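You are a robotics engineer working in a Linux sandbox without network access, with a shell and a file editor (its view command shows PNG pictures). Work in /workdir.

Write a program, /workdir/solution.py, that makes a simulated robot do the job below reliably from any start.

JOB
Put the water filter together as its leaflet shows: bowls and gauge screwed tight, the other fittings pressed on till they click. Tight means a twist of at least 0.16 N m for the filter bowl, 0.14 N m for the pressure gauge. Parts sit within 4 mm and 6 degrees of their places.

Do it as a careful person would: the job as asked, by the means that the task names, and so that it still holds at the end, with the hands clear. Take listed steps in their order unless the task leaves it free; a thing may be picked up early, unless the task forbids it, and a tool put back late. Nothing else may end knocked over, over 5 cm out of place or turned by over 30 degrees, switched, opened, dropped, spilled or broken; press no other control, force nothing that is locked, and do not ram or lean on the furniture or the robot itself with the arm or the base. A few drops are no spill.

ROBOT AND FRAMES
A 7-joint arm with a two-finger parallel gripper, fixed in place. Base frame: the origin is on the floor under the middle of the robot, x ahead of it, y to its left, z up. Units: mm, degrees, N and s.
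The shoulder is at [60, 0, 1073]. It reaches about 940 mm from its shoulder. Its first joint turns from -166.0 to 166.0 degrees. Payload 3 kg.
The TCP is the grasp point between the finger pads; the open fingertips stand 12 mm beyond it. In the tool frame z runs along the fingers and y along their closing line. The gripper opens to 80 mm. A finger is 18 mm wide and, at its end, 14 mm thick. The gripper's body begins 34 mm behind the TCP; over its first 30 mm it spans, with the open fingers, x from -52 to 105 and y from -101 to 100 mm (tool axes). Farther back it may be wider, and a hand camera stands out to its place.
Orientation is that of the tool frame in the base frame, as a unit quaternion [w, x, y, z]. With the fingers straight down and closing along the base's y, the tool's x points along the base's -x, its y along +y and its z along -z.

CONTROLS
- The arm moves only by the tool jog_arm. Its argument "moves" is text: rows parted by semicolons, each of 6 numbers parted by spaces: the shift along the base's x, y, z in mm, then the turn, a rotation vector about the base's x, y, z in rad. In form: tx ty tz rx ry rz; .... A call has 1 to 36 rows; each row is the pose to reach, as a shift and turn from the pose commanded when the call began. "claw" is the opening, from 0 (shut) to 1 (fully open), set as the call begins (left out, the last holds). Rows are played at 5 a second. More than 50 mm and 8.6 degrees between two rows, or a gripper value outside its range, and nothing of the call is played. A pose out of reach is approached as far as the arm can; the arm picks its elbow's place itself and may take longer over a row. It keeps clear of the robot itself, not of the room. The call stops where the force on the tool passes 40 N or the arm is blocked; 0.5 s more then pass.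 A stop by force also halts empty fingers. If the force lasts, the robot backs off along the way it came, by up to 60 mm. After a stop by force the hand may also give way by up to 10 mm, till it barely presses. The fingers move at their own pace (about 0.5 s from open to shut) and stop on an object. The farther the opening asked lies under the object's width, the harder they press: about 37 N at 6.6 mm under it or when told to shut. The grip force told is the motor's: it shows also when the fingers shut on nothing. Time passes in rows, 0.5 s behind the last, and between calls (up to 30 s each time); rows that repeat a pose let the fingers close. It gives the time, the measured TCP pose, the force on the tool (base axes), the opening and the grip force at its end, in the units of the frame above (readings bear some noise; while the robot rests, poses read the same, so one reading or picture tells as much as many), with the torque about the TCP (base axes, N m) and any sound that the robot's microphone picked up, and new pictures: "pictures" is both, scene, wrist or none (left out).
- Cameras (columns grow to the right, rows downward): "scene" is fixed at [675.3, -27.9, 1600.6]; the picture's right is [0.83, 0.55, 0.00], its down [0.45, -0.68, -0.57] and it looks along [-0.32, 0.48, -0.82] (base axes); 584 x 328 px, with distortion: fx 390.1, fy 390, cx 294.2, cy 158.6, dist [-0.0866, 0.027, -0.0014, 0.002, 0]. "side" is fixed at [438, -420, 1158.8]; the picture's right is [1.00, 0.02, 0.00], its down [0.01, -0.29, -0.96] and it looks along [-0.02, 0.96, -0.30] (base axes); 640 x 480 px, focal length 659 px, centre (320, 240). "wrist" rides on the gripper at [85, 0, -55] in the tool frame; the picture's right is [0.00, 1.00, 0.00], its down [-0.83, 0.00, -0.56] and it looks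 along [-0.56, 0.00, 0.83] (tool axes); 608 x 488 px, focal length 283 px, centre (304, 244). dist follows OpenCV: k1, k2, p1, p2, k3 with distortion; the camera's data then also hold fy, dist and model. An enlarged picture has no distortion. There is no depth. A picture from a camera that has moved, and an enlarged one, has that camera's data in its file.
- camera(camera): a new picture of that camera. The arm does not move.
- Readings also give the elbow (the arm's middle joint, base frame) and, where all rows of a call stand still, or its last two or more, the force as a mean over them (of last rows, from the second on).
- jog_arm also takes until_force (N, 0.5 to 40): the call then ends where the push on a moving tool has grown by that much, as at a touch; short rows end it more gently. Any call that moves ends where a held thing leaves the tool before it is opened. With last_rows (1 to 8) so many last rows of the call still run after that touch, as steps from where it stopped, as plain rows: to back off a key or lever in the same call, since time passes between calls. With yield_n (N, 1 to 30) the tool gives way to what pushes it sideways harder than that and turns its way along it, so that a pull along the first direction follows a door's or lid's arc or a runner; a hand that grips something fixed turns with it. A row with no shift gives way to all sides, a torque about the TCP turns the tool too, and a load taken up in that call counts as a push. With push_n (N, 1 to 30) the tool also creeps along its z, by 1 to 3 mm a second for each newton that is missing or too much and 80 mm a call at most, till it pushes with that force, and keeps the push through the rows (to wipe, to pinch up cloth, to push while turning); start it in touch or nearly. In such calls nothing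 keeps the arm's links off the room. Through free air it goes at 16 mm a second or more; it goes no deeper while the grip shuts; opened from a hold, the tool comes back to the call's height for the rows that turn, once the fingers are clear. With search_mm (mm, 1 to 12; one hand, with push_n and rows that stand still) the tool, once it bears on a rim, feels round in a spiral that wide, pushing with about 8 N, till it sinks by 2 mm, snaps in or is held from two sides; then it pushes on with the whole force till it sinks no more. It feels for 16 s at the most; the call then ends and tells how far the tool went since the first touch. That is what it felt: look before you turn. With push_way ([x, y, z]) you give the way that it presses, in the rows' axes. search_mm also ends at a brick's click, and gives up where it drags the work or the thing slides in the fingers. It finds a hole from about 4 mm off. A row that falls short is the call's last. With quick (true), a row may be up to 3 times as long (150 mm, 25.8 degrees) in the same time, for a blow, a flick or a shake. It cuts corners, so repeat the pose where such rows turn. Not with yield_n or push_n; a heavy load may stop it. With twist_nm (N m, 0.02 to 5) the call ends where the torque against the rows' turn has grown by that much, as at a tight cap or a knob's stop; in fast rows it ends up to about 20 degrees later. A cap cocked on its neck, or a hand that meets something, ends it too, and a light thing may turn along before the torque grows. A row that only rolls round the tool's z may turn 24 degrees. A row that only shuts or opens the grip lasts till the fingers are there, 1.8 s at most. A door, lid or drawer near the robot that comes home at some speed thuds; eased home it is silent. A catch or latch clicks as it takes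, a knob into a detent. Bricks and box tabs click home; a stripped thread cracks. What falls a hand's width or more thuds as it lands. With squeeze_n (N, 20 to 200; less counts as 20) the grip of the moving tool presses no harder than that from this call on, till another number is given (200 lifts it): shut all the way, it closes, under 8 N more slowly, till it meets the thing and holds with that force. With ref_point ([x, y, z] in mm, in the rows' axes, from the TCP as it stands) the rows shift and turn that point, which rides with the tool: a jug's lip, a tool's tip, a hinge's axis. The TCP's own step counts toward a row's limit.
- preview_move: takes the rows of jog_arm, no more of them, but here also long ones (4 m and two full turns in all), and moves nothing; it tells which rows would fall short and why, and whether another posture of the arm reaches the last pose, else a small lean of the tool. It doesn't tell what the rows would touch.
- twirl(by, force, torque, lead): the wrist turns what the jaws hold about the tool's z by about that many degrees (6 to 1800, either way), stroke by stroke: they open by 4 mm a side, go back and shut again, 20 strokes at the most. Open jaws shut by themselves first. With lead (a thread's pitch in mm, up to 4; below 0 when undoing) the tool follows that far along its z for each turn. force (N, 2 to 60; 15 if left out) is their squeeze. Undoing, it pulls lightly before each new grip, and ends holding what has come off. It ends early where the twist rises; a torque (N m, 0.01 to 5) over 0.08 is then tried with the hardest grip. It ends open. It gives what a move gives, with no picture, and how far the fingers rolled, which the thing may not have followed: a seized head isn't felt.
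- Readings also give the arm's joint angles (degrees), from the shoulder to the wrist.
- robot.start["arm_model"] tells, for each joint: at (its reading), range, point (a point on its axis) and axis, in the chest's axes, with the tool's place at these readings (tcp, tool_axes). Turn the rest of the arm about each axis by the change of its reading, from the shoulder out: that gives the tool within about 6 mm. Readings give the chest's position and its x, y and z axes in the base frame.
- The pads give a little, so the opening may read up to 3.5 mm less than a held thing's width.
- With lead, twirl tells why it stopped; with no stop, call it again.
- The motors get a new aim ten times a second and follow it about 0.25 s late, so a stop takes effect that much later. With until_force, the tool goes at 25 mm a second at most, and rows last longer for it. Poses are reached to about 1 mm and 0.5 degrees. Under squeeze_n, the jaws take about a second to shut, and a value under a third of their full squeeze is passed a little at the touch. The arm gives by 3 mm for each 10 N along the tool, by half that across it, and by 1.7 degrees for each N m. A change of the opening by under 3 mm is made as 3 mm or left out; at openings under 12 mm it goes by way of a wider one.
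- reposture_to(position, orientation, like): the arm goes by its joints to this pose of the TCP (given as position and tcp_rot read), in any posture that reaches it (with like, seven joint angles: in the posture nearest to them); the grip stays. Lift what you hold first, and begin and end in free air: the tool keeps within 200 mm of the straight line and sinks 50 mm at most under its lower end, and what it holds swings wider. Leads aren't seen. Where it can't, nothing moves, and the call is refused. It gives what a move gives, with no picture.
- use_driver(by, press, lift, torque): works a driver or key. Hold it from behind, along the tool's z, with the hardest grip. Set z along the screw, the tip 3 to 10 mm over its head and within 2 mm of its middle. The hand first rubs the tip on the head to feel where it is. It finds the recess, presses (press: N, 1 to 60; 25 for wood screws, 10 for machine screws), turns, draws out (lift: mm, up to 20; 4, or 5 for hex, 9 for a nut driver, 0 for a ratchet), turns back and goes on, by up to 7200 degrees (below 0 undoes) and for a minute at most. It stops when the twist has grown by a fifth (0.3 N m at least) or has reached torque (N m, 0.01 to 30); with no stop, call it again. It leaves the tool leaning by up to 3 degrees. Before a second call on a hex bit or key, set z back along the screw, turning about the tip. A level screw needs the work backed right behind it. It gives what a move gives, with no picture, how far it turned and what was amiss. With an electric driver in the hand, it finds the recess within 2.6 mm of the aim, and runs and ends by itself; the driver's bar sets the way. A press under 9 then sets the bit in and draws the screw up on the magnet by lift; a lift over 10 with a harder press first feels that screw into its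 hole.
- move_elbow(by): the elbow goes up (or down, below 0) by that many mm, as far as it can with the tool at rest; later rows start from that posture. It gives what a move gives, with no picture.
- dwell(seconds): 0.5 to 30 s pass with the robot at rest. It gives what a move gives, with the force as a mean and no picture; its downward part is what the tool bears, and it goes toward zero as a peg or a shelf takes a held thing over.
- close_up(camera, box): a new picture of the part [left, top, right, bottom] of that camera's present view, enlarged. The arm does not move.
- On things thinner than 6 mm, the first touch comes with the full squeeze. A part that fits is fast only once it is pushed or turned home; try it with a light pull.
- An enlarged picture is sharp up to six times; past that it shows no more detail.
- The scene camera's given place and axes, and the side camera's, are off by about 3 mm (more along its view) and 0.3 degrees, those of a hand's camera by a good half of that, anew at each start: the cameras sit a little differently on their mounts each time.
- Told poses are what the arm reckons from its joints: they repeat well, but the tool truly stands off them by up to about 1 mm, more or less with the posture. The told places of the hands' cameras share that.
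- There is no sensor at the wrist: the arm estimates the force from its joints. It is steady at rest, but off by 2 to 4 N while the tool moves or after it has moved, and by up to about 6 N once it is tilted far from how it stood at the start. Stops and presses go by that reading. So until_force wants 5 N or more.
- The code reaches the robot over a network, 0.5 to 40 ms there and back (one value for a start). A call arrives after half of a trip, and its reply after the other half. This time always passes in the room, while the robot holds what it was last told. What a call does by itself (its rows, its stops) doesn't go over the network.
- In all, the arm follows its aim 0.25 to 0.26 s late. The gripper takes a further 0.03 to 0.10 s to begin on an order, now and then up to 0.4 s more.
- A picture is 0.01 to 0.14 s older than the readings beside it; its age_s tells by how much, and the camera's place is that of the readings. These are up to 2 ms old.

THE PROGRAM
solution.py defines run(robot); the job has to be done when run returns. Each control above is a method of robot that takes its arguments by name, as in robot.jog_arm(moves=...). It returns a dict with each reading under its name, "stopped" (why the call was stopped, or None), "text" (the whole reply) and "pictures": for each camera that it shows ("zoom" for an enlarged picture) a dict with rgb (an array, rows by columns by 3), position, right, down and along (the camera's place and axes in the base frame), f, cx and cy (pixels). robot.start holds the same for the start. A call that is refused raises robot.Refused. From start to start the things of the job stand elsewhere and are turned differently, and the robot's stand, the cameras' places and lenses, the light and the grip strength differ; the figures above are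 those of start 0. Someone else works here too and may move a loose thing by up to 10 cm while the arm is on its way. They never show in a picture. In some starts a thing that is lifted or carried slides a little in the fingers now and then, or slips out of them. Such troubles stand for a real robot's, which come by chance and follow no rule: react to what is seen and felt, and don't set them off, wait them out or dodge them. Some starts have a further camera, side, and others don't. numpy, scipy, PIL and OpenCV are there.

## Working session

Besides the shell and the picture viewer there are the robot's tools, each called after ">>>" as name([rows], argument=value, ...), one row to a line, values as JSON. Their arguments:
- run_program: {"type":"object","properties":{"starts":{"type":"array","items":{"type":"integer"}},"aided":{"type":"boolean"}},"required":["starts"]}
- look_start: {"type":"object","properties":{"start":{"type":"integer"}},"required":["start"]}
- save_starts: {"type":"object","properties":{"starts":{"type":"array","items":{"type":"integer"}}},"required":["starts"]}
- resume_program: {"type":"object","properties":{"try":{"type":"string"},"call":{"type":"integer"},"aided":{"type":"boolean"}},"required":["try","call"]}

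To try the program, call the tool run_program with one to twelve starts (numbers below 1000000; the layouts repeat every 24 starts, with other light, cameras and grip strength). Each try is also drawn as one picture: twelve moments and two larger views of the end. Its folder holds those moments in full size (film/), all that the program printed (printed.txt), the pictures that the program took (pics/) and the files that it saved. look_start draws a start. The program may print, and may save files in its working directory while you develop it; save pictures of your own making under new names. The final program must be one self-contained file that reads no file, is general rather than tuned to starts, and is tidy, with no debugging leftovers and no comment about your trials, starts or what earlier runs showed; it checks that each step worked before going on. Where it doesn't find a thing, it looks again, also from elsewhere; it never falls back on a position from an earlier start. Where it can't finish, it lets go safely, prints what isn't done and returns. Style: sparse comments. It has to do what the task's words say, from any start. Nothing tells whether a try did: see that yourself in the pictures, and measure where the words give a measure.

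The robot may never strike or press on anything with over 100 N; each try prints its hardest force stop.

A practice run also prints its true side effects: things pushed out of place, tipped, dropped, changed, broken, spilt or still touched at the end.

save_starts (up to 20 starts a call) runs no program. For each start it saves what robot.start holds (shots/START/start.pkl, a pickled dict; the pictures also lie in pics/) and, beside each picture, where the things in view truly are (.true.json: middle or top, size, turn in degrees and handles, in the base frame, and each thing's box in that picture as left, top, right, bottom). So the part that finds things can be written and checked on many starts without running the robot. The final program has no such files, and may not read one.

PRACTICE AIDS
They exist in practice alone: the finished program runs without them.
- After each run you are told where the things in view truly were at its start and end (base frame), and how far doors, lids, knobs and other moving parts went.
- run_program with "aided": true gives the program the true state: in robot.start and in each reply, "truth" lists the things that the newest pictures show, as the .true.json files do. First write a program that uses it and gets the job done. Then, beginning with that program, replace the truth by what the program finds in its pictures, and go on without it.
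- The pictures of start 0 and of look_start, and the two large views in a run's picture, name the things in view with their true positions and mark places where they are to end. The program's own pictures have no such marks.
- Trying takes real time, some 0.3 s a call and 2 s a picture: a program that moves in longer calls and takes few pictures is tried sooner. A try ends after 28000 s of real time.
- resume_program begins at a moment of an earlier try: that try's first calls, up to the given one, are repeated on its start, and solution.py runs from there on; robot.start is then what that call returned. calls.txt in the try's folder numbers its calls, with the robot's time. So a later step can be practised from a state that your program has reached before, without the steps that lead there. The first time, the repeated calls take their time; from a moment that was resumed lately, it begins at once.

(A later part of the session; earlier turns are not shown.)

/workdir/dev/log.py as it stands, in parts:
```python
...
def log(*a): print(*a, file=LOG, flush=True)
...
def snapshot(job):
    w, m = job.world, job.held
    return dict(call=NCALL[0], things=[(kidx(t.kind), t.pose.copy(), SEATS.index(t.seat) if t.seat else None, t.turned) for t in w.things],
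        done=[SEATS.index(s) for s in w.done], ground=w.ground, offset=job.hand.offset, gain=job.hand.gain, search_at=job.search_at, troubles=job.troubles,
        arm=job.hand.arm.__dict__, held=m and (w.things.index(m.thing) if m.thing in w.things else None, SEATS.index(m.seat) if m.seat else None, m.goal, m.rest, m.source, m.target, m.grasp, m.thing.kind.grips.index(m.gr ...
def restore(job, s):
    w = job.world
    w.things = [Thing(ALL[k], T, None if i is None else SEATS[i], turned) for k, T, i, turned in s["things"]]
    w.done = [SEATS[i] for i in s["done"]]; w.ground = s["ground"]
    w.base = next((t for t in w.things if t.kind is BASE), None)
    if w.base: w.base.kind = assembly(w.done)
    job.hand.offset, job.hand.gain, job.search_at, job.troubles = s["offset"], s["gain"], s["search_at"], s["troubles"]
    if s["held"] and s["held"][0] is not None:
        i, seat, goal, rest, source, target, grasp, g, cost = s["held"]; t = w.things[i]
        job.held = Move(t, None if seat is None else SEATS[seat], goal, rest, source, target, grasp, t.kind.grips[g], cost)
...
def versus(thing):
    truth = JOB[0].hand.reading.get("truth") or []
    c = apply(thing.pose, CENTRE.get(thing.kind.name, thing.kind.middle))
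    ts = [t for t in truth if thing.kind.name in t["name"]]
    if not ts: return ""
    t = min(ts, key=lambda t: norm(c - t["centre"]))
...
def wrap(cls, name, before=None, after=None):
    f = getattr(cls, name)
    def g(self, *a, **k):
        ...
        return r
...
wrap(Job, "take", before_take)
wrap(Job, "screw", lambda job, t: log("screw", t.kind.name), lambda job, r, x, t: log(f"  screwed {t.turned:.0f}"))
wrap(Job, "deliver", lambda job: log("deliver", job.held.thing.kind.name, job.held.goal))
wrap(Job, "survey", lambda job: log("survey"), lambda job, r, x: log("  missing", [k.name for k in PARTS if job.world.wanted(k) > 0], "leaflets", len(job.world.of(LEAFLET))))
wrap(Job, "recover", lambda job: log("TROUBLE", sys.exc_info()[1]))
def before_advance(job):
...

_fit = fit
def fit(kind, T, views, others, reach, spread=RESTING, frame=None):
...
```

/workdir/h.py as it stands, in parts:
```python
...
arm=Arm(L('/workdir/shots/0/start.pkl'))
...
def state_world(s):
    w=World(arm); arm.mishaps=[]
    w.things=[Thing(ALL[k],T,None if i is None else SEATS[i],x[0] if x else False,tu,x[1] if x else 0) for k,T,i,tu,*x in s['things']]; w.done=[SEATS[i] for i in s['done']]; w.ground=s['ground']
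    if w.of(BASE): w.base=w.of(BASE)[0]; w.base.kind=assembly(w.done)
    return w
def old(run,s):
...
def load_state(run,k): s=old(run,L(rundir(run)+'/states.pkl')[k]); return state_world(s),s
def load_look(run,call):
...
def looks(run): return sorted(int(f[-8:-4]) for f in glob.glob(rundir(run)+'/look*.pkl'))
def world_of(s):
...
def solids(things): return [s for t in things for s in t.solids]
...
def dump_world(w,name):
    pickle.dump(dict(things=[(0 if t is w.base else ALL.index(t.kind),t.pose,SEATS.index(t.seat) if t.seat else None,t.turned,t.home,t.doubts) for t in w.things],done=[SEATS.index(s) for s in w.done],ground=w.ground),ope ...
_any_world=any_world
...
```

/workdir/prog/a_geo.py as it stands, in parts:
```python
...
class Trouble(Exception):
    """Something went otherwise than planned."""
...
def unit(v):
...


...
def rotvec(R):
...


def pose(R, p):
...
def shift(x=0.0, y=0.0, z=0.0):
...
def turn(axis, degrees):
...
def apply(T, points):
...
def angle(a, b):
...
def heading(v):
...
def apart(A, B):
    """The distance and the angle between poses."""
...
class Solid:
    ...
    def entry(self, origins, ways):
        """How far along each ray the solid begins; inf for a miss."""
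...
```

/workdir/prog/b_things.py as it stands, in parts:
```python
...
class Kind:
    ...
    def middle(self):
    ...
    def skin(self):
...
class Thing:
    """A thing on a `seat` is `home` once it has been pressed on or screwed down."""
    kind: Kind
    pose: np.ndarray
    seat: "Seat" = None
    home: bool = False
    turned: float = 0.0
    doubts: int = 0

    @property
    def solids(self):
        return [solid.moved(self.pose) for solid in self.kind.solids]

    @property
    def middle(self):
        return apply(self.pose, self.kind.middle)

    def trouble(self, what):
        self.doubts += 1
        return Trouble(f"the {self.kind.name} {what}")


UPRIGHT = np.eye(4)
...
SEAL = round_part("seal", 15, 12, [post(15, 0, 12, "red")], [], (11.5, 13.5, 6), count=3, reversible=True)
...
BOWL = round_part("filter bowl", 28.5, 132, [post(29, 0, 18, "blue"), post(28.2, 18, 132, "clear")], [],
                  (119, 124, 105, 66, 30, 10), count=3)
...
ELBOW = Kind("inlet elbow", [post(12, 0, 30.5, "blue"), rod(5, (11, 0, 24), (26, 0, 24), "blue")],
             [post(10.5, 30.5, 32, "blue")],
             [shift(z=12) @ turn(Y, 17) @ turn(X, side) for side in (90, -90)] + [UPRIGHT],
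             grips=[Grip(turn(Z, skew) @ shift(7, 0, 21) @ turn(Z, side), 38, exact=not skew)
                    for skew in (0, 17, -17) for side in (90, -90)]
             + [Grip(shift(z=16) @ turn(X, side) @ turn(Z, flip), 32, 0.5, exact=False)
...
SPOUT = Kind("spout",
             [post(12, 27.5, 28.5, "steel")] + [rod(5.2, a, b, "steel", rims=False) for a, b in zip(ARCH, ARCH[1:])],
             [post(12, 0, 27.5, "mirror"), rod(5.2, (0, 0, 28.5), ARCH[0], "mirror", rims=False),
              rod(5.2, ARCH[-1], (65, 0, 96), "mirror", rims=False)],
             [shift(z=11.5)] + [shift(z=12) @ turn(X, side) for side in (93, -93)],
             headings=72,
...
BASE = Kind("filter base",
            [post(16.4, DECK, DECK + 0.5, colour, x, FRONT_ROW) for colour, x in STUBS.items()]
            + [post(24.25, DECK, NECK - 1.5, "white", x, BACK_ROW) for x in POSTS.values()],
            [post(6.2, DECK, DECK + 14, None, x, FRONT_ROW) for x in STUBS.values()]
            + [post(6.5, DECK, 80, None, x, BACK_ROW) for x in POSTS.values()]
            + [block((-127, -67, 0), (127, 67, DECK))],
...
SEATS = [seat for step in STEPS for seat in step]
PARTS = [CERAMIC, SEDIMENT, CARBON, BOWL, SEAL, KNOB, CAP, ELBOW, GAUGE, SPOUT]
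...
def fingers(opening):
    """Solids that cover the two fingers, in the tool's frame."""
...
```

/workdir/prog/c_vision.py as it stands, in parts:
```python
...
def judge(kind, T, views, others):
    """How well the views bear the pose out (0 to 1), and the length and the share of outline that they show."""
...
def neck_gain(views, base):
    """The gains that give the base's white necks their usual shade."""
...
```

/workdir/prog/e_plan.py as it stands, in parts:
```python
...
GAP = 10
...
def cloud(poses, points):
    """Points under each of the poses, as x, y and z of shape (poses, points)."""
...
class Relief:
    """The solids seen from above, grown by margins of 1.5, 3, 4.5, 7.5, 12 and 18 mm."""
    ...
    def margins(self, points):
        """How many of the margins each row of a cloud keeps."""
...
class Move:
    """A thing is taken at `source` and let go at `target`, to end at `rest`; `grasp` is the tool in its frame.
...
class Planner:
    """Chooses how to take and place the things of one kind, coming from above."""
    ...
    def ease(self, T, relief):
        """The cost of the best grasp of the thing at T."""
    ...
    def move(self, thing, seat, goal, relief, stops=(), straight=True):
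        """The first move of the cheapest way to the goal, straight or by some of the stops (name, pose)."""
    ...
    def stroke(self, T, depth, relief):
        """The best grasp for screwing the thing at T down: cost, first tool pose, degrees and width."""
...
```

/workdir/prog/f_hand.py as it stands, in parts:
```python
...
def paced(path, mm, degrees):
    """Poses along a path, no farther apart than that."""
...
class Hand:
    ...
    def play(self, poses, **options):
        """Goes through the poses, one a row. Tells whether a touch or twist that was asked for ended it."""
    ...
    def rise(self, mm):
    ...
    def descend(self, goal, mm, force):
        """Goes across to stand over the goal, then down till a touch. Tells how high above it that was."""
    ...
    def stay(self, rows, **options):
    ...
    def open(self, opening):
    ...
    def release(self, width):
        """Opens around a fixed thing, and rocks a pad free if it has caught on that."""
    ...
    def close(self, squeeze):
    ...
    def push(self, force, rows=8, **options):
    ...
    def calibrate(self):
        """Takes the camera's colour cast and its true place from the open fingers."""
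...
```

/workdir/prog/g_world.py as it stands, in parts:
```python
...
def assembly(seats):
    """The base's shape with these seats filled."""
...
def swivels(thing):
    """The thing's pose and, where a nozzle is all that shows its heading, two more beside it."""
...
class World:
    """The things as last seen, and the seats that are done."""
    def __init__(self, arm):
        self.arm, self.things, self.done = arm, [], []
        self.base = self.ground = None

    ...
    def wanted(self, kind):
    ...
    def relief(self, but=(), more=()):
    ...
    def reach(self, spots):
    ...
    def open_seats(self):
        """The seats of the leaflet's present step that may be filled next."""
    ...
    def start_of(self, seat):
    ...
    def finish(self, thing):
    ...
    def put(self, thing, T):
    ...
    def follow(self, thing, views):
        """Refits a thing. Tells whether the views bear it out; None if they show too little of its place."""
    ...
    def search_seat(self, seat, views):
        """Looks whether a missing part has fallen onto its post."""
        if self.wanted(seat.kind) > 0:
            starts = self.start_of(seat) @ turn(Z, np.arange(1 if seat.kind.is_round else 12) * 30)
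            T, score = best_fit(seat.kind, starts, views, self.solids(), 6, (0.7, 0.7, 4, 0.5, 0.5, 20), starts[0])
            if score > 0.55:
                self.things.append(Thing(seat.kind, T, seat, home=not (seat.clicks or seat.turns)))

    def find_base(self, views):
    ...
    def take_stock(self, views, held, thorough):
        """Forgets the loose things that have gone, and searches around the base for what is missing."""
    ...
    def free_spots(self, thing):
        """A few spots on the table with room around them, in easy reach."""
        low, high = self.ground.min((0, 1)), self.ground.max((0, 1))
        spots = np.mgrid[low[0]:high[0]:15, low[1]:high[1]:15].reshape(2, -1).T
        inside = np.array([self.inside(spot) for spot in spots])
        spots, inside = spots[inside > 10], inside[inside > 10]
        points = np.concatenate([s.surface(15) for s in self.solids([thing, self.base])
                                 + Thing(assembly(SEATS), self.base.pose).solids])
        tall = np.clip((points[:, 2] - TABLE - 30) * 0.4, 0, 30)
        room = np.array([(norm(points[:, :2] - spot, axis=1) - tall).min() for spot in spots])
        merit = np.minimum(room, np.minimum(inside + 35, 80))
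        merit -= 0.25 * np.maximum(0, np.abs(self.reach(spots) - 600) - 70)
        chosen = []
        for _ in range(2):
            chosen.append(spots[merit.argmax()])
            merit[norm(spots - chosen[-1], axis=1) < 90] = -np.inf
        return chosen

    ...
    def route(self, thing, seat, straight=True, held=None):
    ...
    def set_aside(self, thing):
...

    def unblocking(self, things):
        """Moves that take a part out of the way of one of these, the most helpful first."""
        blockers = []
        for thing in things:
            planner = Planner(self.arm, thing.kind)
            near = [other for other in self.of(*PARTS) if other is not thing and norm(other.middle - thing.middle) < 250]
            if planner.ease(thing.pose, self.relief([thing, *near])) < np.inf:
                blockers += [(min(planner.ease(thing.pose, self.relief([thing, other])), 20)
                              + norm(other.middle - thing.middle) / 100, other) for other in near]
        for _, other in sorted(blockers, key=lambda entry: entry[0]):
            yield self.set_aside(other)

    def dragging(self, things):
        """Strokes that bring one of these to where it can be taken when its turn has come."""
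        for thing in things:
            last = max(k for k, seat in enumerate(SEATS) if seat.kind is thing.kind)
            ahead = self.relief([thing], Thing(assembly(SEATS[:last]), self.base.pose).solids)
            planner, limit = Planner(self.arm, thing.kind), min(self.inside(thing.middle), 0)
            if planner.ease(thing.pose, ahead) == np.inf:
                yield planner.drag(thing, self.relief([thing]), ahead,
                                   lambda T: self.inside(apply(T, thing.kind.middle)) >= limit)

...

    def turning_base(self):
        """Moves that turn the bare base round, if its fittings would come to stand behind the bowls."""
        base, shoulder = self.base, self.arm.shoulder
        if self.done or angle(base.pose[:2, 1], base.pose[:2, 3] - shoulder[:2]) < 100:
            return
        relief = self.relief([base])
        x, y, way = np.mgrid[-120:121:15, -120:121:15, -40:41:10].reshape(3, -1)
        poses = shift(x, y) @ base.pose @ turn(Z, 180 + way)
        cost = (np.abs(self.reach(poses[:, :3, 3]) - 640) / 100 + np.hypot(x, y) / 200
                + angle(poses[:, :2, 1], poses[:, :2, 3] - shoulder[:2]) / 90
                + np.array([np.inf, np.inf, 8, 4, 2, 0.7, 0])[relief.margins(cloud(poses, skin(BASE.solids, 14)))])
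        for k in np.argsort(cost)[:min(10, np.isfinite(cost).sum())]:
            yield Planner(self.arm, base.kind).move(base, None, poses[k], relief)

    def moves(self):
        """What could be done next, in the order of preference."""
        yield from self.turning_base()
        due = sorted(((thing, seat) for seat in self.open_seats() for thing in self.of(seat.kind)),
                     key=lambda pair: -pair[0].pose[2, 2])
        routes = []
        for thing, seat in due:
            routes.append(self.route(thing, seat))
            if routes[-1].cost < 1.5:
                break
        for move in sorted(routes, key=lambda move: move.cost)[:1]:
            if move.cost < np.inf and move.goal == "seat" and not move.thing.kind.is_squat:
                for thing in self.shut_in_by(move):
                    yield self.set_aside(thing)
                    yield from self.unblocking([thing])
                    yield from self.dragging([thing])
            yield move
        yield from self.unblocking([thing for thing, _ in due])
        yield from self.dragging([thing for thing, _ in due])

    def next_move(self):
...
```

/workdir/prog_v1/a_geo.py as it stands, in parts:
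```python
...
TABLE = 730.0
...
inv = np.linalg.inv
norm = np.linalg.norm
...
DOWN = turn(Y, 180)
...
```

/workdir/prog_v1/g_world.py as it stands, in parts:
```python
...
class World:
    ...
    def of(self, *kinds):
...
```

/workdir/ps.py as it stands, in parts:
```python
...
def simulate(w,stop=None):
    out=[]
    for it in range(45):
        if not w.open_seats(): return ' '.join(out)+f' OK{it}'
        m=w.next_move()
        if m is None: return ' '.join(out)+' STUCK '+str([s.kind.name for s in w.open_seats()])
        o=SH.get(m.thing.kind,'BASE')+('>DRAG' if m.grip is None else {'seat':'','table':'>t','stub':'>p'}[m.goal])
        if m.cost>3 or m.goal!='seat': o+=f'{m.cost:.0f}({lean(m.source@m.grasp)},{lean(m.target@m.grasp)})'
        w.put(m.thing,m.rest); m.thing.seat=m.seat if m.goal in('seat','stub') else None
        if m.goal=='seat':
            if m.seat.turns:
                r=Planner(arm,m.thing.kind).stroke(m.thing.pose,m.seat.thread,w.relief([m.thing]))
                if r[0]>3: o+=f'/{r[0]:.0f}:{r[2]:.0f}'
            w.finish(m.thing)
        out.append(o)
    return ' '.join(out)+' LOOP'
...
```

View /workdir/tmp/top.png

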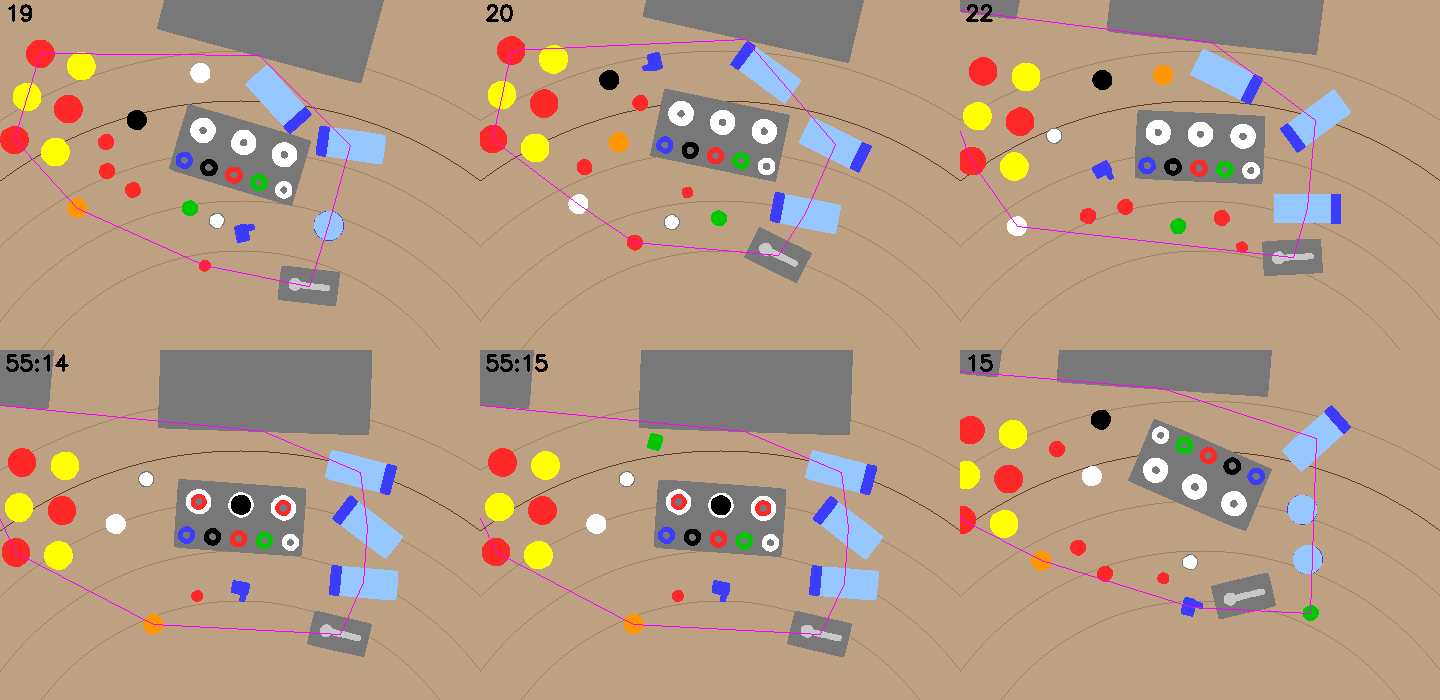

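```bash
cd /workdir && cat > tmp/x.py <<'EOF'
exec(open('/workdir/h.py').read())
for n in range(24):
    w=world_of(n); r0=w.reach(w.base.pose[:3,3]); B=w.base.pose; e=unit(np.r_[B[:2,3]-[60,0],0]); o=''
    for t in w.of(*PARTS):
        P=Planner(arm,t.kind); w.base.pose=B
        c=P.ease(t.pose,w.relief(w.of(*PARTS)))
        if c>5:
            o+=f' | {t.kind.name} r{w.reach(t.middle):.0f}:'
            for d in (0,20,40,60,80,110,2000):
                w.base.pose=shift(*-d*e)@B if d<1000 else shift(z=-200)@B
                o+=f' {P.ease(t.pose,w.relief(w.of(*PARTS))):.1f}'
    print(n,f'r{r0:.0f} a{angle(B[:2,1],e[:2]):.0f}',o,flush=True)
EOF
OMP_NUM_THREADS=1 python3 tmp/x.py
```

```text
0 r666 a4 
1 r635 a11 
2 r619 a173 
3 r722 a14 
4 r643 a18  | filter bowl r778: 5.6 0.4 0.4 0.4 0.4 0.4 0.4
5 r614 a5 
6 r564 a5 
7 r666 a4 
8 r612 a0 
9 r570 a14 
10 r643 a89 
11 r669 a8 
12 r581 a7 
13 r718 a15 
14 r631 a4 
15 r750 a157 
16 r677 a12 
17 r615 a4 
18 r664 a4 
19 r690 a17  | filter bowl r805: 6.6 1.9 1.6 1.6 1.6 1.6 1.6
20 r730 a12  | filter bowl r860: inf inf 7.8 5.7 2.7 2.7 2.7 | inlet elbow r886: inf inf inf inf inf 3.9 3.9
21 r613 a6 
22 r706 a3  | filter bowl r848: inf 7.9 7.2 5.3 4.6 4.6 4.6
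23 r754 a38 
```

```bash
cd /workdir && python3 - <<'PY'
def sub(path, old, new, count=1):
    s=open(path).read(); assert s.count(old)>=1, (path, old); open(path,'w').write(s.replace(old,new,count))
p='prog/g_world.py'
s=open(p).read()
a=s.index('    def turning_base'); b=s.index('    def moves(self)')
s=s[:a]+'''    def askance(self, poses):
        """By how many degrees the base's front faces away from the robot."""
        return angle(poses[..., :2, 1], poses[..., :2, 3] - self.arm.shoulder[:2])

    def hemmed_in(self, parts, site):
        """Those of the parts that are hard to take with the base at this site."""
        relief = self.relief([self.base, *self.of(*PARTS)], Thing(BASE, site).solids)
        return (part for part in parts if Planner(self.arm, part.kind).ease(part.pose, relief) > 7.5)

    def siting(self):
        """Moves toward a site at which the bare base faces the robot and leaves room to take every part."""
        base, parts = self.base, self.of(*PARTS)
        backward = bool(self.askance(base.pose) > 100)
        stuck = set(self.hemmed_in(parts, base.pose)) - set(self.hemmed_in(parts, shift(z=-100) @ base.pose))
        if not (backward or stuck):
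            return
        x, y, way = np.mgrid[-140:141:20, -140:141:20, -30:31:10].reshape(3, -1)
        sites = shift(x, y) @ base.pose @ turn(Z, 180 * backward + way)
        points = cloud(sites, BASE.skin)
        covers = {part: Relief(part.solids).margins(points) < 5 for part in parts}
        cost = (np.abs(self.reach(sites[:, :3, 3]) - 640) / 100 + np.hypot(x, y) / 200 + self.askance(sites) / 60
                + sum(covers.values()) + np.where(self.relief([base, *parts]).margins(points) < 6, np.inf, 0))
        for spout in self.of(SPOUT):
            cost += np.maximum(0, 190 - norm(sites[:, :2, 3] - spout.middle[:2], axis=1)) / 30
        for k in np.argsort(cost)[:min(400, np.isfinite(cost).sum())]:
            if not any(self.hemmed_in(stuck, sites[k])):
                self.site = sites[k]
                in_the_way = [part for part in parts if covers[part][k]]
                yield from map(self.set_aside, in_the_way)
                if not in_the_way:
                    yield Planner(self.arm, BASE).move(base, None, sites[k], self.relief([base]))
                return

'''+s[b:]
open(p,'w').write(s)
sub(p,'''        yield from self.turning_base()
''','''        if not self.done:
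            yield from self.siting()
        self.site = self.base.pose
''')
sub(p,"self.base = self.ground = None","self.base = self.site = self.ground = None")
sub(p,'''self.solids([thing, self.base])
                                 + Thing(assembly(SEATS), self.base.pose).solids])''','''self.solids([thing]) + Thing(assembly(SEATS), self.site).solids])''')
s=open(p).read()
a=s.index('    def unblocking'); b=s.index('    def dragging')
s=s[:a]+'''    def unblocking(self, cases):
        """Moves that take a part out of the hand's way to a thing at some pose, the most helpful first."""
        blockers = []
        for thing, T in cases:
            planner = Planner(self.arm, thing.kind)
            near = [other for other in self.of(*PARTS) if other is not thing and norm(other.middle - T[:3, 3]) < 250]
            if planner.ease(T, self.relief([thing, *near])) + 1 < planner.ease(T, self.relief([thing])):
                blockers += [(min(planner.ease(T, self.relief([thing, other])), 20)
                              + norm(other.middle - T[:3, 3]) / 100, other) for other in near]
        for _, other in sorted(blockers, key=lambda entry: entry[0]):
            yield self.set_aside(other)

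'''+s[b:]
open(p,'w').write(s)
sub(p,"self.unblocking([thing])","self.unblocking([(thing, thing.pose)])")
sub(p,"self.unblocking([thing for thing, _ in due])","self.unblocking([(thing, T) for thing, seat in due for T in (thing.pose, self.start_of(seat))])")
sub('h.py',"w.base.kind=assembly(w.done)","w.base.kind=assembly(w.done); w.site=w.base.pose")
sub('h.py',"w.base=w.of(BASE)[0]\n    w.ground","w.base=w.of(BASE)[0]; w.site=w.base.pose\n    w.ground")
sub('ps.py',"        w.put(m.thing,m.rest)","        if m.thing is w.base: o+=f'[r{w.reach(m.rest[:3,3]):.0f} a{w.askance(m.rest):.0f}]'\n        w.put(m.thing,m.rest)")
PY
export OMP_NUM_THREADS=1; (timeout 570 python3 ps.py 15 2 022_start55:15 19 > tmp/a.txt 2>&1 &  timeout 570 python3 ps.py 20 22 > tmp/b.txt 2>&1; wait); cat tmp/a.txt tmp/b.txt
```

```text
15 22s BASE>t1(22,22)[r678 a3] s s W>t3(7,7) s W O K3(30,29) B B B>t8(7,7) B3(52,37) G/4:52 cap3(22,22) kn E>t14(2,2) E>t10(45,30) E sp OK19
2 26s BASE>t1(22,22)[r632 a1] s s s K O W B4(52,37) B>t6(7,82) B B>t8(7,7) B3(52,37) G/7:52 cap5(22,22) kn E>t9(29,45) E sp OK18
022_start55:15 29s kn>DRAG14(30,30) O W B4(52,37) B4(52,37) B>t9(14,0) B3(52,37) G/5:52 cap4(22,22) E>t13(2,2) E>t9(30,45) E kn>t15(29,30) kn7(45,44) sp OK15
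19 19s s s s W O B>t13(16,7) K B B4(52,37) B>t6(15,75) B G/4:52 cap3(22,22) kn E>t13(0,0) E>t10(30,45) E sp OK18
20 30s BASE>t1(0,0)[r702 a42] s s s5(22,22) K>t4(30,30) K E>t17(37,30) W B>t10(26,67) O B B7(52,37) B>t7(0,0) B4(52,37) G/5:45 cap4(22,22) kn E>t6(0,0) E sp OK20
22 32s BASE>t1(22,22)[r662 a2] s s s B>t15(14,0) O W K B4(52,37) B>t8(7,7) B4(52,37) B>t9(7,7) B4(52,37) G/4:52 cap>t6(7,7) cap3(22,22) kn E>t12(0,0) E>t9(30,45) E sp OK21
```

```bash
cd /workdir && cat > prog/h_job.py <<'EOF'
# ---------------------------------------------------------------- the job

BETWEEN_PADS = (4, 0.3, 4, 0.3, 8, 0.3)
LOOSELY_HELD = (3, 2, 3, 10, 10, 10)
ON_POST = (0.7, 0.7, 4, 0.5, 0.5, 5)
FAST = (0.7, 0.7, 0.5, 0.5, 0.5, 10)
SLIDES = np.concatenate([shift([0, 4, -4, 0, 0], 0, [0, 0, 0, 4, -4]), turn(Y, [5, -5, 11, -11])])
SURVEY = np.array([(-70, 230), (-70, -190), (-130, 10)])


class Job:
    def __init__(self, robot):
        self.hand = Hand(robot)
        self.world = World(self.hand.arm)
        self.held = self.placed = self.vantage = None
        self.upset, self.troubles = False, 0
        self.chance = np.random.default_rng(0)
        scene = robot.start["pictures"]["scene"]
        eye, along = np.array(scene["position"]), np.array(scene["along"])
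        self.search_at = (eye + along * (TABLE - eye[2]) / along[2])[:2]

    def travel(self, goal, floor=40):
        but, load = [], ()
        if self.held:
            but, load = [self.held.thing], apply(inv(self.held.grasp), self.held.thing.kind.skin)
        self.hand.travel(goal, self.world.relief(but), load, floor)

    def look(self):
        view = self.hand.look()
        if self.held:
            self.held.thing.pose = self.hand.pose @ inv(self.held.grasp)
        return view

    def look_down(self, spot):
        shoulder = self.hand.arm.shoulder[:2]
        out = unit(spot - shoulder) * np.clip(norm(spot - shoulder), 450, 680)
        camera = shift(*shoulder + out, TABLE + 460) @ turn(Z, heading(out) + 165) @ turn(Y, 34) @ DOWN
        self.travel(camera @ shift(-85, 0, 55), floor=150 if self.held else 300)
        return self.look()

    def survey(self):
        """Looks over the table from above, from other places after each trouble, and takes stock."""
        hand, world = self.hand, self.world
        jitter = self.chance.normal(0, 40 * np.clip(self.troubles - 1, 0, 2), (4, 2))
        views = [self.look_down(self.search_at + jitter[3])]
        if not world.ground:
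            hand.calibrate()
        middle = world.base.pose[:2, 3] if world.find_base(views) else self.search_at
        out = unit(middle - hand.arm.shoulder[:2])
        views += [self.look_down(middle + spot) for spot in (SURVEY + jitter[:3]) @ [out, (-out[1], out[0])]]
        if not world.find_base(views):
            raise Trouble("the base isn't to be seen")
        if world.ground is None:
            gain = neck_gain(views, world.base)
            hand.gain = hand.gain * gain
            for view in views:
                view.rgb *= gain
        world.take_stock(views, self.held and self.held.thing, thorough=self.troubles > 1)
        missing = [kind.name for kind in PARTS if world.wanted(kind) > 0]
        if missing and self.troubles < 3:
            raise Trouble("not to be seen: " + ", ".join(missing))
        self.search_at = None
        if self.held and self.held.seat:
            self.reroute(straight=self.held.goal == "seat" and self.troubles % 2 == 1)

    def reroute(self, straight):
        move = self.world.route(self.held.thing, self.held.seat, straight, self.held)
        if move.cost < np.inf:
            self.held = move

    def confirm(self, thing, views):
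        """Refits a thing. What two surveys have borne out is believed."""
        if self.world.follow(thing, views) is False and thing.doubts < 2:
            raise thing.trouble("isn't where it was")

    def check_room(self, tool, thing):
        points = cloud(shift(z=[2]) @ tool, self.hand.skin())
        if not self.world.relief([thing]).margins(points)[0]:
            raise Trouble(f"no room for the hand at the {thing.kind.name}")

    def hover(self, thing, tool, opening):
        """Brings the hand over a thing, and gives `tool` anew for where the thing is then seen."""
        hand, world = self.hand, self.world
        grasp = inv(thing.pose) @ tool
        hand.open(opening)
        above = shift(z=max(60, Relief(thing.solids).rise(cloud(tool[None], hand.skin()))[0])) @ tool
        self.travel(above)
        if hand.pose[2, 3] > above[2, 3] + 20 and hand.descend(above, 5, 10) > 5:
            raise Trouble("something is in the hand's way")
        self.confirm(world.base if thing.seat else thing, [self.look()])
        self.check_room(thing.pose @ grasp, thing)
        return thing.pose @ grasp

    def straddle(self, thing, tool, width):
        tool = self.hover(thing, tool, width + GAP)
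        if self.hand.descend(tool, 5, 8) > 2:
            raise thing.trouble("doesn't fit between the fingers")
        return tool

    def grip(self, thing, width, squeeze=200):
        self.hand.close(20 if thing.kind is SEAL else squeeze)
        if not -6 < self.hand.width - width < 3:
            self.hand.open(width + GAP)
            raise thing.trouble("wasn't caught")

    def let_go(self, width):
        self.held = None
        self.hand.release(width)
        self.hand.rise(60)

    def set_down(self, thing, T):
        """Notes a thing as left on the table, to be looked for there."""
        thing.pose, thing.seat, thing.doubts, self.search_at = T, None, 1, T[:2, 3]

    def set_home(self, thing):
        """Notes a thing as fitted, to be inspected from just above the hand's place."""
        self.placed, self.vantage = thing, inv(self.world.base.pose) @ shift(z=60) @ self.hand.aim

    def drag(self, move):
        hand = self.hand
        tool = self.hover(move.thing, move.source @ move.grasp, 0)
        if abs(hand.descend(shift(z=-10) @ tool, 2, 6) - 7) > 6:
            raise move.thing.trouble("wasn't felt under the fingers")
        start = shift(z=-2.5) @ hand.aim
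        self.set_down(move.thing, move.rest)
        hand.play([start])
        hand.play(paced([start, move.target @ inv(move.source) @ start], 5, 2), until_force=10)
        hand.rise(60)

    def take(self, move):
        tool = self.straddle(move.thing, move.source @ move.grasp, move.grip.width)
        self.grip(move.thing, move.grip.width)
        off = inv(tool) @ self.hand.pose
        move.grasp = move.grasp @ shift(off[0, 3], 0, off[2, 3]) @ turn(Y, np.degrees(rotvec(off[:3, :3])[1]))
        self.held, move.thing.seat = move, None

    def see_hold(self, views):
        """Finds whether the held thing has slid or turned in the fingers."""
        move, tool = self.held, self.hand.pose
        thing, kind, others = move.thing, move.thing.kind, self.world.solids([move.thing])
        squash = np.eye(4)
        if kind.is_round:
            squash[:3, :3] += (self.hand.width / move.grip.width - 1) * np.outer(move.grasp[:3, 1], move.grasp[:3, 1])
        T, score = best_fit(kind, tool @ SLIDES @ inv(move.grasp) @ squash, views, others, 5,
                            BETWEEN_PADS if move.grip.exact else LOOSELY_HELD, tool)
        if score > max(kind.sure, judge(kind, thing.pose @ squash, views, others)[0] + 0.15 * move.grip.exact):
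            thing.pose = T @ inv(squash)
            move.grasp = inv(thing.pose) @ tool

    def lower(self, tool):
        """Lowers the held thing till it bears, feeling for its post if it comes down beside that."""
        hand = self.hand
        for _ in range(3):
            if hand.descend(shift(z=-2) @ tool, 3, 6) < 6:
                return
            hand.push(10, search_mm=5)
            if hand.pose[2, 3] - tool[2, 3] < 4:
                return
            tool = shift(*(hand.pose - tool)[:2, 3]) @ tool
        raise Trouble(f"the {self.held.thing.kind.name} doesn't go on")

    def press(self):
        hand = self.hand
        for force in (10, 17, 24, 30, 30):
            if "snap" not in hand.heard:
                hand.push(force)
        hand.push(2, rows=5)
        if "snap" not in hand.heard:
            raise Trouble(f"the {self.held.thing.kind.name} doesn't click")

    def deliver(self):
        hand, world, move = self.hand, self.world, self.held
        thing, seat, on_table = move.thing, move.seat, move.goal == "table"
        height = 30 if on_table else seat.lead_in - seat.thread + 10
        base = world.base.pose
        self.travel(shift(z=height) @ move.target @ move.grasp)
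        for last in (False, True):
            views = [self.look()]
            self.see_hold(views)
            if not on_table:
                self.confirm(world.base, views)
            moved = UPRIGHT if on_table else world.base.pose @ inv(base)
            tool = moved @ move.target @ move.grasp
            self.check_room(tool, thing)
            if last or hand.pose[2, 3] < tool[2, 3] + height + 25:
                break
            if hand.descend(shift(z=height) @ tool, 5, 8) > 5:
                raise Trouble(f"the {thing.kind.name} met something")
        hand.heard = ""
        if on_table:
            if hand.descend(shift(z=-3) @ tool, 3, 6) > 10:
                raise Trouble(f"the {thing.kind.name} met something")
            self.set_down(thing, move.rest)
        else:
            self.lower(tool)
            if move.goal == "seat" and seat.clicks:
                self.press()
            if move.goal == "seat" and not seat.turns:
                self.set_home(thing)
            thing.pose, thing.seat, thing.turned, thing.doubts = moved @ move.rest, seat, 0, 0
        self.let_go(move.grip.width)

    def screw(self, thing):
        """Turns a thing down stroke by stroke, slowly near the end, till it resists two grips in a row."""
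        hand, seat = self.hand, thing.seat
        cost, first, span, width = Planner(hand.arm, thing.kind).stroke(
            thing.pose, seat.thread, self.world.relief([thing]))
        if cost == np.inf:
            raise Trouble(f"no room to turn the {thing.kind.name}")
        first = self.straddle(thing, first, width)
        axis, full, stops, gone = shift(*thing.pose[:3, 3]), 360 * seat.turns, 0, 0

        def helix(degrees, lead):
            depth = seat.thread * (min(thing.turned, full - 60) + lead) / full
            return list(axis @ shift(z=-depth) @ turn(Z, -degrees) @ inv(axis) @ first)

        while stops < 2:
            if thing.turned > 2 * full:
                thing.seat = None
                raise thing.trouble("doesn't tighten")
            if gone:
                hand.release(width)
                hand.play(helix(np.linspace(gone, 0, int(gone / 7.5) + 2)[1:], 0))
            self.grip(thing, width, 25 if thing.kind is BOWL else 200)
            fast = np.clip(full - 60 - thing.turned, 0, span) * (not stops)
            angles = np.r_[np.arange(0, fast, 7.5), np.arange(fast, span, 1.5), span][1:]
            stopped = hand.play(helix(angles, angles + 60), twist_nm=0.45)
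            gone = apart(hand.pose, first)[1]
            stops = (stops + 1 if gone < 10 else 1) if stopped else 0
            thing.turned += gone
        self.set_home(thing)
        self.let_go(width)

    def align(self, thing):
        """Turns a fitting on its stub till it points the right way."""
        hand, world = self.hand, self.world
        move = Planner(hand.arm, thing.kind).move(thing, thing.seat, world.start_of(thing.seat), world.relief([thing]))
        if move.cost == np.inf:
            raise Trouble(f"no room to turn the {thing.kind.name}")
        tool = self.straddle(thing, thing.pose @ move.grasp, move.grip.width)
        self.grip(thing, move.grip.width)
        hand.play(paced([tool, world.start_of(thing.seat) @ move.grasp], 1, 1.5), twist_nm=0.5)
        self.set_home(thing)
        self.let_go(move.grip.width)

    def inspect(self, thing):
        """Looks whether a thing sits in its place."""
        world, seat = self.world, thing.seat
        if apart(self.hand.pose, world.base.pose @ self.vantage)[0] > 10:
            self.travel(world.base.pose @ self.vantage)
        views = [self.look()]
        self.confirm(world.base, views)
        others, place = world.solids([thing]), world.base.pose @ seat.place
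        thing.pose, fast = place, seat.clicks or seat.turns
        T, score = best_fit(thing.kind, swivels(thing), views, others, 6, FAST if fast else ON_POST, place)
        shown = judge(thing.kind, T, views, others)[2] > 0.3
        askew = 0 if thing.kind.is_round else heading((inv(place) @ T)[:, 0])
        if shown and not fast and (score < 0.2 or T[2, 3] > place[2, 3] + 4):
            thing.pose, thing.seat, self.placed = T, seat if score >= 0.2 else None, None
            raise thing.trouble("isn't in its place")
        if abs(askew) > 3 and score > 0.3 and thing.doubts < 4:
            thing.pose, thing.doubts = place @ turn(Z, askew), thing.doubts + 1
            self.align(thing)
        else:
            self.placed = None
            world.finish(thing)

    def recover(self):
        """Gets the hand clear after a trouble, and has the table surveyed."""
        hand, move = self.hand, self.held
        self.upset, self.troubles = False, self.troubles + 1
        if self.search_at is None:
            self.search_at = hand.pose[:2, 3]
            hand.arm.mishaps.append(hand.pose)
        hand.stay(3)
        if move and hand.width < move.grip.width - 7:
            self.held = None
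            if move.thing is self.world.base:
                move.thing.pose = move.source
            else:
                self.world.things.remove(move.thing)
        if not self.held:
            hand.release(hand.width)
        if hand.pose[2, 3] < TABLE + 300:
            hand.rise(50)

    def advance(self):
        world = self.world
        waiting = [thing for thing in world.things if thing.seat and thing.seat.turns]
        if self.upset:
            self.recover()
        elif self.search_at is not None:
            self.survey()
        elif self.held:
            self.deliver()
        elif self.placed:
            self.inspect(self.placed)
        elif waiting:
            self.screw(waiting[0])
        else:
            move = world.next_move()
            if move is None:
                raise Trouble(f"no way to fit the {world.open_seats()[0].kind.name}")
            (self.take if move.grip else self.drag)(move)

    def fill_seat(self):
        """Works till one more seat is done, and tells whether that came about."""
        done, self.troubles = len(self.world.done), 0
        for _ in range(60):
            try:
                self.advance()
            except Trouble as trouble:
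                print("Looking again:", trouble)
                self.upset = True
            if len(self.world.done) > done or self.troubles > 10:
                break
        return len(self.world.done) > done

    def withdraw(self):
        """Sets down what is still held, and clears the hand."""
        hand = self.hand
        with suppress(Trouble):
            if self.held and self.held.seat:
                self.reroute(straight=False)
                self.deliver()
        with suppress(Trouble):
            if self.held:
                hand.descend(shift(z=TABLE - hand.pose[2, 3]) @ hand.pose, 5, 6)
            self.let_go(hand.width)


def run(robot):
    job = Job(robot)
    job.hand.calibrate()
    while job.world.open_seats() and job.fill_seat():
        pass
    job.withdraw()
    left = [seat.kind.name for seat in SEATS if seat not in job.world.done]
    print("Not done: " + ", ".join(left) if left else "The filter is put together.")
EOF
python3 - <<'PY'
def sub(path, old, new, count=1):
    s=open(path).read(); assert s.count(old)>=1, (path, old); open(path,'w').write(s.replace(old,new,count))
sub('/workdir/prog/h_job.py','''        if not world.ground:
            hand.calibrate()
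''','')
sub('/workdir/prog/b_things.py','''    """A thing on a `seat` is `home` once it has been pressed on or screwed down."""
''','')
sub('/workdir/prog/b_things.py','''    home: bool = False
''','')
sub('/workdir/prog/g_world.py','''                self.things.append(Thing(seat.kind, T, seat, home=not (seat.clicks or seat.turns)))
''','''                self.things.append(Thing(seat.kind, starts[0] if seat.turns else T, seat))
''')
sub('/workdir/h.py',"x[0] if x else False,tu,x[1] if x else 0)","tu,x[-1] if x else 0)")
sub('/workdir/h.py',"t.turned,t.home,t.doubts","t.turned,t.doubts")
d='/workdir/dev/log.py'
sub(d,"else None, t.turned) for t in w.things],","else None, t.turned, t.doubts) for t in w.things],\n        placed=job.placed and w.things.index(job.placed), vantage=job.vantage, upset=job.upset,")
sub(d,"SEATS[i], turned) for k, T, i, turned in","SEATS[i], *x) for k, T, i, *x in")
sub(d,"w.base.kind = assembly(w.done)","w.base.kind = assembly(w.done); w.site = w.base.pose\n    job.placed, job.vantage, job.upset = s.get('placed') and w.things[s['placed']], s.get('vantage'), s.get('upset', False)")
sub(d,'wrap(Job, "screw"','wrap(Job, "drag", lambda job, m: log(f"drag {m.thing.kind.name} at {m.thing.middle} by {(m.target - m.source)[:2, 3]} cost {m.cost:.1f}"))\nwrap(Job, "align", lambda job, t: log("align", t.kind.name, versus(t)))\nwrap(World, "refind", lambda w, t, v: t.pose, lambda w, r, T, t, v: log(f"  refind {t.kind.name} {r} doubts {t.doubts} moved {t.pose[:3,3] - T[:3,3]} {apart(T, t.pose)[1]:.1f}", versus(t)))\nwrap(Job, "screw"')
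sub(d,'wrap(Job, "recover", lambda job: log("TROUBLE", sys.exc_info()[1]))','''_print = print
def print(*a, **k):
    _print(*a, **k)
    if not k: log("TROUBLE" if "again" in a[0] else "PRINT", *a[1:] or a)''')
s=open(d).read()
s=s[:s.index('_fit = fit')]+'''_best_fit = best_fit
def best_fit(kind, starts, views, others, *how):
    R, score = _best_fit(kind, starts, views, others, *how)
    if len(how) > 1:
        T, spread, frame = starts[0], how[1], how[2]
        s = judge(kind, R, views, others); d = inv(frame) @ R @ inv(T) @ frame; hand = spread in (BETWEEN_PADS, LOOSELY_HELD)
        log(f"  fit {'hand' if hand else 'seat'} {kind.name} score {judge(kind, T, views, others)[0]:.2f}>{score:.2f} share {s[2]:.2f} by {d[:3,3]} {np.degrees(rotvec(d[:3,:3]))}", "" if hand else versus(Thing(kind, R)))
    return R, score
'''
open(d,'w').write(s)
open('/workdir/resume.py','w').write('''# resume.py RUN K [python statements editing s]: writes dev/_resume.py for state K of that run; prints the call number
exec(open('/workdir/h.py').read())
w,s=load_state(sys.argv[1],int(sys.argv[2]))
if len(sys.argv)>3: exec(sys.argv[3])
open('/workdir/dev/_resume.py','w').write('RESUME = '+repr(pickle.dumps(s))+'\\n'); print('call',s['call'])
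''')
PY
cat > hold.py <<'EOF'
# offline test of see_hold on logged looks: hold.py RUNGLOB MODE
exec(open('/workdir/h.py').read())
CENTRE = {"filter base": (0,0,40), "seal": (0,0,6), "filter bowl": (0,0,66), "spout": (29.75,0,73), "inlet elbow": (7,0,16)}
class H: pass
rng=np.random.default_rng(1)
def cases(pat):
    for rd in sorted(glob.glob('/workdir/runs/'+pat+'*')):
        run=os.path.basename(rd)
        for c in looks(run):
            v,w,held,d=load_look(run,c); s=d['state']
            if held is None or s['search_at'] is not None: continue
            yield run,c,v,w,held,d,s
def err(t,d):
    c=apply(t.pose,CENTRE.get(t.kind.name,t.kind.middle)); ts=[x for x in d['truth'] or [] if t.kind.name in x['name']]
    if not ts: return None
    x=min(ts,key=lambda x:norm(c-x['centre'])); a=angle(t.pose[:3,2],Z)
    if t.kind.reversible: a=min(a,180-a); x=dict(x,tilt=min(x['tilt'],180-x['tilt']))
    return c-x['centre'],a-x['tilt']
def mkjob(v,w,held,d,s):
    j=Job.__new__(Job); j.world=w; j.hand=H(); j.hand.pose=v.tool; j.hand.width=v.opening
    i,seat,goal,rest,source,target,grasp,g,cost=s['held']
    grip=held.kind.grips[g]
    j.held=Move(held,None,goal,rest,source,target,grasp,grip,cost); return j
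if __name__=='__main__':
  for run,c,v,w,held,d,s in cases(sys.argv[1]):
    if held.kind is ELBOW and s['held'][2]!='seat': continue
    j=mkjob(v,w,held,d,s); T0=held.pose; e0=err(held,d); g0=j.held.grasp
    if sys.argv[2]=='plain':
        sc=[]; _bf=best_fit
        def best_fit(kind,starts,views,others,*how):
            r=_bf(kind,starts,views,others,*how); sc.extend([judge(kind,starts[0],views,others)[0],r[1],r[0]]); return r
        j.see_hold([v]); best_fit=_bf
        if j.held.grasp is not g0 or sc[1]-sc[0]>0.1 or e0 and (norm(e0[0])>2.5 or abs(e0[1])>2.5):
            e1=err(Thing(held.kind,sc[2]),d); print(run,c,held.kind.name,s['held'][2],'%.2f>%.2f'%tuple(sc[:2]),'ACC' if j.held.grasp is not g0 else '',e0 and f'{e0[0]} {e0[1]:.1f} -> {e1[0]} {e1[1]:.1f}',flush=True)
EOF
export OMP_NUM_THREADS=1; (timeout 570 python3 hold.py '022_start5[0-5]' plain > tmp/a.txt 2>&1 &  timeout 570 python3 hold.py '022_start5[6-9]' plain > tmp/b.txt 2>&1; wait); cat tmp/a.txt tmp/b.txt
```

```text
022_start51 30 seal seat 0.64>0.85 ACC [-0.8 -0.1  0.3] 0.2 -> [ 1.8 -0.7 -0.4] 0.4
022_start51 42 seal seat 0.71>0.86 ACC [-0.6  0.6 -0.5] 0.1 -> [-0.2  0.3 -0.6] 1.6
022_start51 54 ceramic cartridge seat 0.65>0.78  [0.8 1.2 0.3] 0.2 -> [0.2 0.2 0.5] 1.9
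022_start51 66 carbon cartridge table 0.51>0.87 ACC [-0.5 -0.1 -0.6] 0.1 -> [ 0.7 -0.4 -2.7] 0.1
022_start51 76 carbon cartridge seat 0.58>0.92 ACC [-1.8 -0.3  0.2] 0.3 -> [ 2.2  1.5 -1. ] 0.3
022_start51 87 sediment cartridge seat 0.71>0.81  [ 0.1  0.1 -0.1] 0.2 -> [-0.5  1.4 -0.5] 0.3
022_start51 363 tap knob seat 0.49>0.87 ACC [-0.9  0.5  0.2] 0.2 -> [ 2.1  2.8 -2.5] 8.2
022_start51 383 drain cap seat 0.43>0.81 ACC [-0.   0.2 -0.3] 0.3 -> [ 2.2  2.2 -2.4] 8.4
022_start51 411 inlet elbow seat 0.61>0.56  [-3.4 -2.  -0.7] -0.7 -> [-3.7 -2.1  0.2] 1.9
022_start51 413 inlet elbow seat 0.53>0.48  [-2.7 -1.8 -0.1] -0.7 -> [-4.2 -2.8  0.8] 0.4
022_start52 28 seal seat 0.52>0.80 ACC [0.1 0.7 0.4] 0.0 -> [0.4 1.4 1.4] 2.8
022_start52 40 seal seat 0.43>0.73 ACC [-0.1 -0.3 -0.2] 0.0 -> [-1.9  1.8 -1.3] 0.2
022_start52 99 ceramic cartridge seat 0.68>0.89 ACC [0.5 0.8 0.3] 0.1 -> [0.7 0.7 0.9] 1.8
022_start52 110 carbon cartridge seat 0.71>0.90 ACC [0.8 1.2 0.4] 0.0 -> [1.9 1.1 0.8] 1.0
022_start52 241 filter bowl table 0.46>0.59  [0.9 0.3 0. ] 0.1 -> [ 4.9  0.1 -1.1] 1.5
022_start52 302 pressure gauge seat 0.53>0.71 ACC [0.9 1.3 0.1] 0.2 -> [0.4 0.1 1.3] 1.0
022_start52 409 tap knob seat 0.46>0.86 ACC [ 0.6  0.6 -0.4] 0.2 -> [ 3.4  4.8 -2.6] 5.1
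022_start52 411 tap knob seat 0.63>0.86 ACC [ 0.1  1.4 -0.2] -5.0 -> [ 1.8  3.7 -1. ] -3.8
022_start52 428 drain cap seat 0.49>0.81 ACC [0.9 1.  0.1] 0.2 -> [ 3.1  3.3 -1.4] 8.1
022_start52 482 inlet elbow seat 0.59>0.70  [0.5 0.7 0.2] 0.3 -> [1.3 1.5 0.7] 9.9
022_start54 44 seal seat 0.50>0.84 ACC [ 0.4 -0.8 -0.2] 0.2 -> [ 0.4 -0.2  0.5] 3.6
022_start54 69 ceramic cartridge seat 0.79>0.90  [-0.5 -0.5  0. ] 0.4 -> [-0.6 -0.   0.6] 1.2
022_start54 91 filter bowl table 0.33>0.58 ACC [-0.9  1.3  3.7] 3.1 -> [-2.1  4.8  0.1] -2.1
022_start54 162 filter bowl table 0.33>0.45  [ 0.6 -0.8  0.5] 0.2 -> [-2.3  0.9 -0. ] 1.5
022_start55 71 carbon cartridge seat 0.81>0.92  [0.3 0.4 0.2] -0.9 -> [ 1.   0.3 -0.7] 0.3
022_start55 99 ceramic cartridge seat 0.47>0.87 ACC [-1.2  0.2  0.3] 0.2 -> [-3.5  0.6 -1. ] 0.6
022_start55 124 filter bowl seat 0.55>0.65  [-0.1  0.3  1.4] 0.1 -> [-2.1  1.5  0.8] 1.2
022_start55 175 filter bowl seat 0.44>0.68 ACC [-0.7  1.5  0.3] -0.7 -> [-5.8  0.9 -3.2] 1.2
022_start55 226 filter bowl table 0.56>0.78 ACC [0.7 0.3 0.9] -0.0 -> [-7.2  3.8 -2.3] -0.2
022_start55 455 drain cap seat 0.44>0.81 ACC [ 0.5  0.8 -0.9] 0.1 -> [ 1.4  2.3 -2.5] 9.9
022_start55 457 drain cap seat 0.44>0.82 ACC [ 0.3  1.1 -0.9] 0.2 -> [ 1.4  2.8 -2.7] 7.2
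022_start55 510 inlet elbow seat 0.43>0.56  [ 0.3 -1.  -2.1] -5.7 -> [-0.3 -0.4  0.8] -2.7
022_start55 512 inlet elbow seat 0.59>0.60  [-0.6 -0.4  0.1] -5.7 -> [-0.6 -0.2 -0.2] -3.5
022_start56 96 ceramic cartridge seat 0.66>0.88 ACC [-0.7  0.1 -0.4] -0.9 -> [-0.4 -0.2 -0.4] 1.2
022_start56 182 filter bowl table 0.20>0.45 ACC [ 4.  -3.2  2.4] -4.7 -> [12.8  6.7 -6.2] 5.4
022_start56 269 filter bowl seat 0.50>0.67 ACC [-0.8  0.9 -0.3] 0.1 -> [-4.2  3.8 -2.3] 3.4
022_start57 34 seal seat 0.48>0.83 ACC [ 0.8 -0.3 -0.4] 0.2 -> [-2.4  3.7 -3.7] 2.7
022_start57 46 seal seat 0.52>0.80 ACC [-0.4  0.9 -0.1] 0.3 -> [-1.4 -0.2 -2.1] 1.9
022_start57 92 sediment cartridge seat 0.66>0.67  [2.2 1.2 0.2] 0.2 -> [ 1.9  1.  -2.5] 1.8
022_start57 133 filter bowl seat 0.42>0.48  [ 1.9 -0.3  1.8] -0.8 -> [ 2.1 -0.2  3.8] -0.4
022_start58 31 seal seat 0.66>0.82 ACC [ 0.3 -0.5 -0.4] 0.2 -> [-0.2 -0.5 -0.4] 3.7
022_start58 56 sediment cartridge seat 0.56>0.78 ACC [-0.2 -0.6  0. ] 0.1 -> [-0.6 -2.  -0.1] 0.5
022_start58 68 ceramic cartridge seat 0.65>0.91 ACC [ 0.5 -0.5  0.2] 0.4 -> [ 1.1  0.9 -0.2] 0.5
022_start58 79 carbon cartridge seat 0.65>0.92 ACC [ 0.1 -0.1 -0.1] 0.1 -> [-0.4  0.8  0.2] 0.7
022_start58 142 filter bowl table 0.38>0.58 ACC [ 0.3 -0.3 -0.5] -0.2 -> [-1.9 -2.  -2.1] 1.7
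022_start58 152 filter bowl seat 0.37>0.62 ACC [0.9 0.7 0.9] 0.2 -> [-1.  -1.1  0.7] 1.1
022_start58 202 filter bowl seat 0.42>0.58 ACC [ 0.7 -0.8  1.4] 0.1 -> [-0.9 -1.3  0.1] 0.9
022_start58 375 tap knob seat 0.44>0.87 ACC [-0.1 -0.  -0.4] 0.4 -> [-2.3  1.2 -2.8] 9.9
022_start58 421 inlet elbow seat 0.27>0.81 ACC [ 1.7 -1.2 -0.1] 0.1 -> [-0.5 -1.9 -1.5] 5.8
022_start59 63 ceramic cartridge seat 0.41>0.80 ACC [ 0.5 -0.   0.3] 0.2 -> [ 1.4  1.3 -4.1] 3.8
022_start59 76 carbon cartridge table 0.46>0.68 ACC [0.2 0.5 0.4] 0.3 -> [ 2.   0.  -1.9] 0.3
022_start59 100 carbon cartridge seat 0.55>0.88 ACC [ 0.6 -0.5 -0. ] -0.7 -> [ 0.6  2.6 -1. ] -0.4
```

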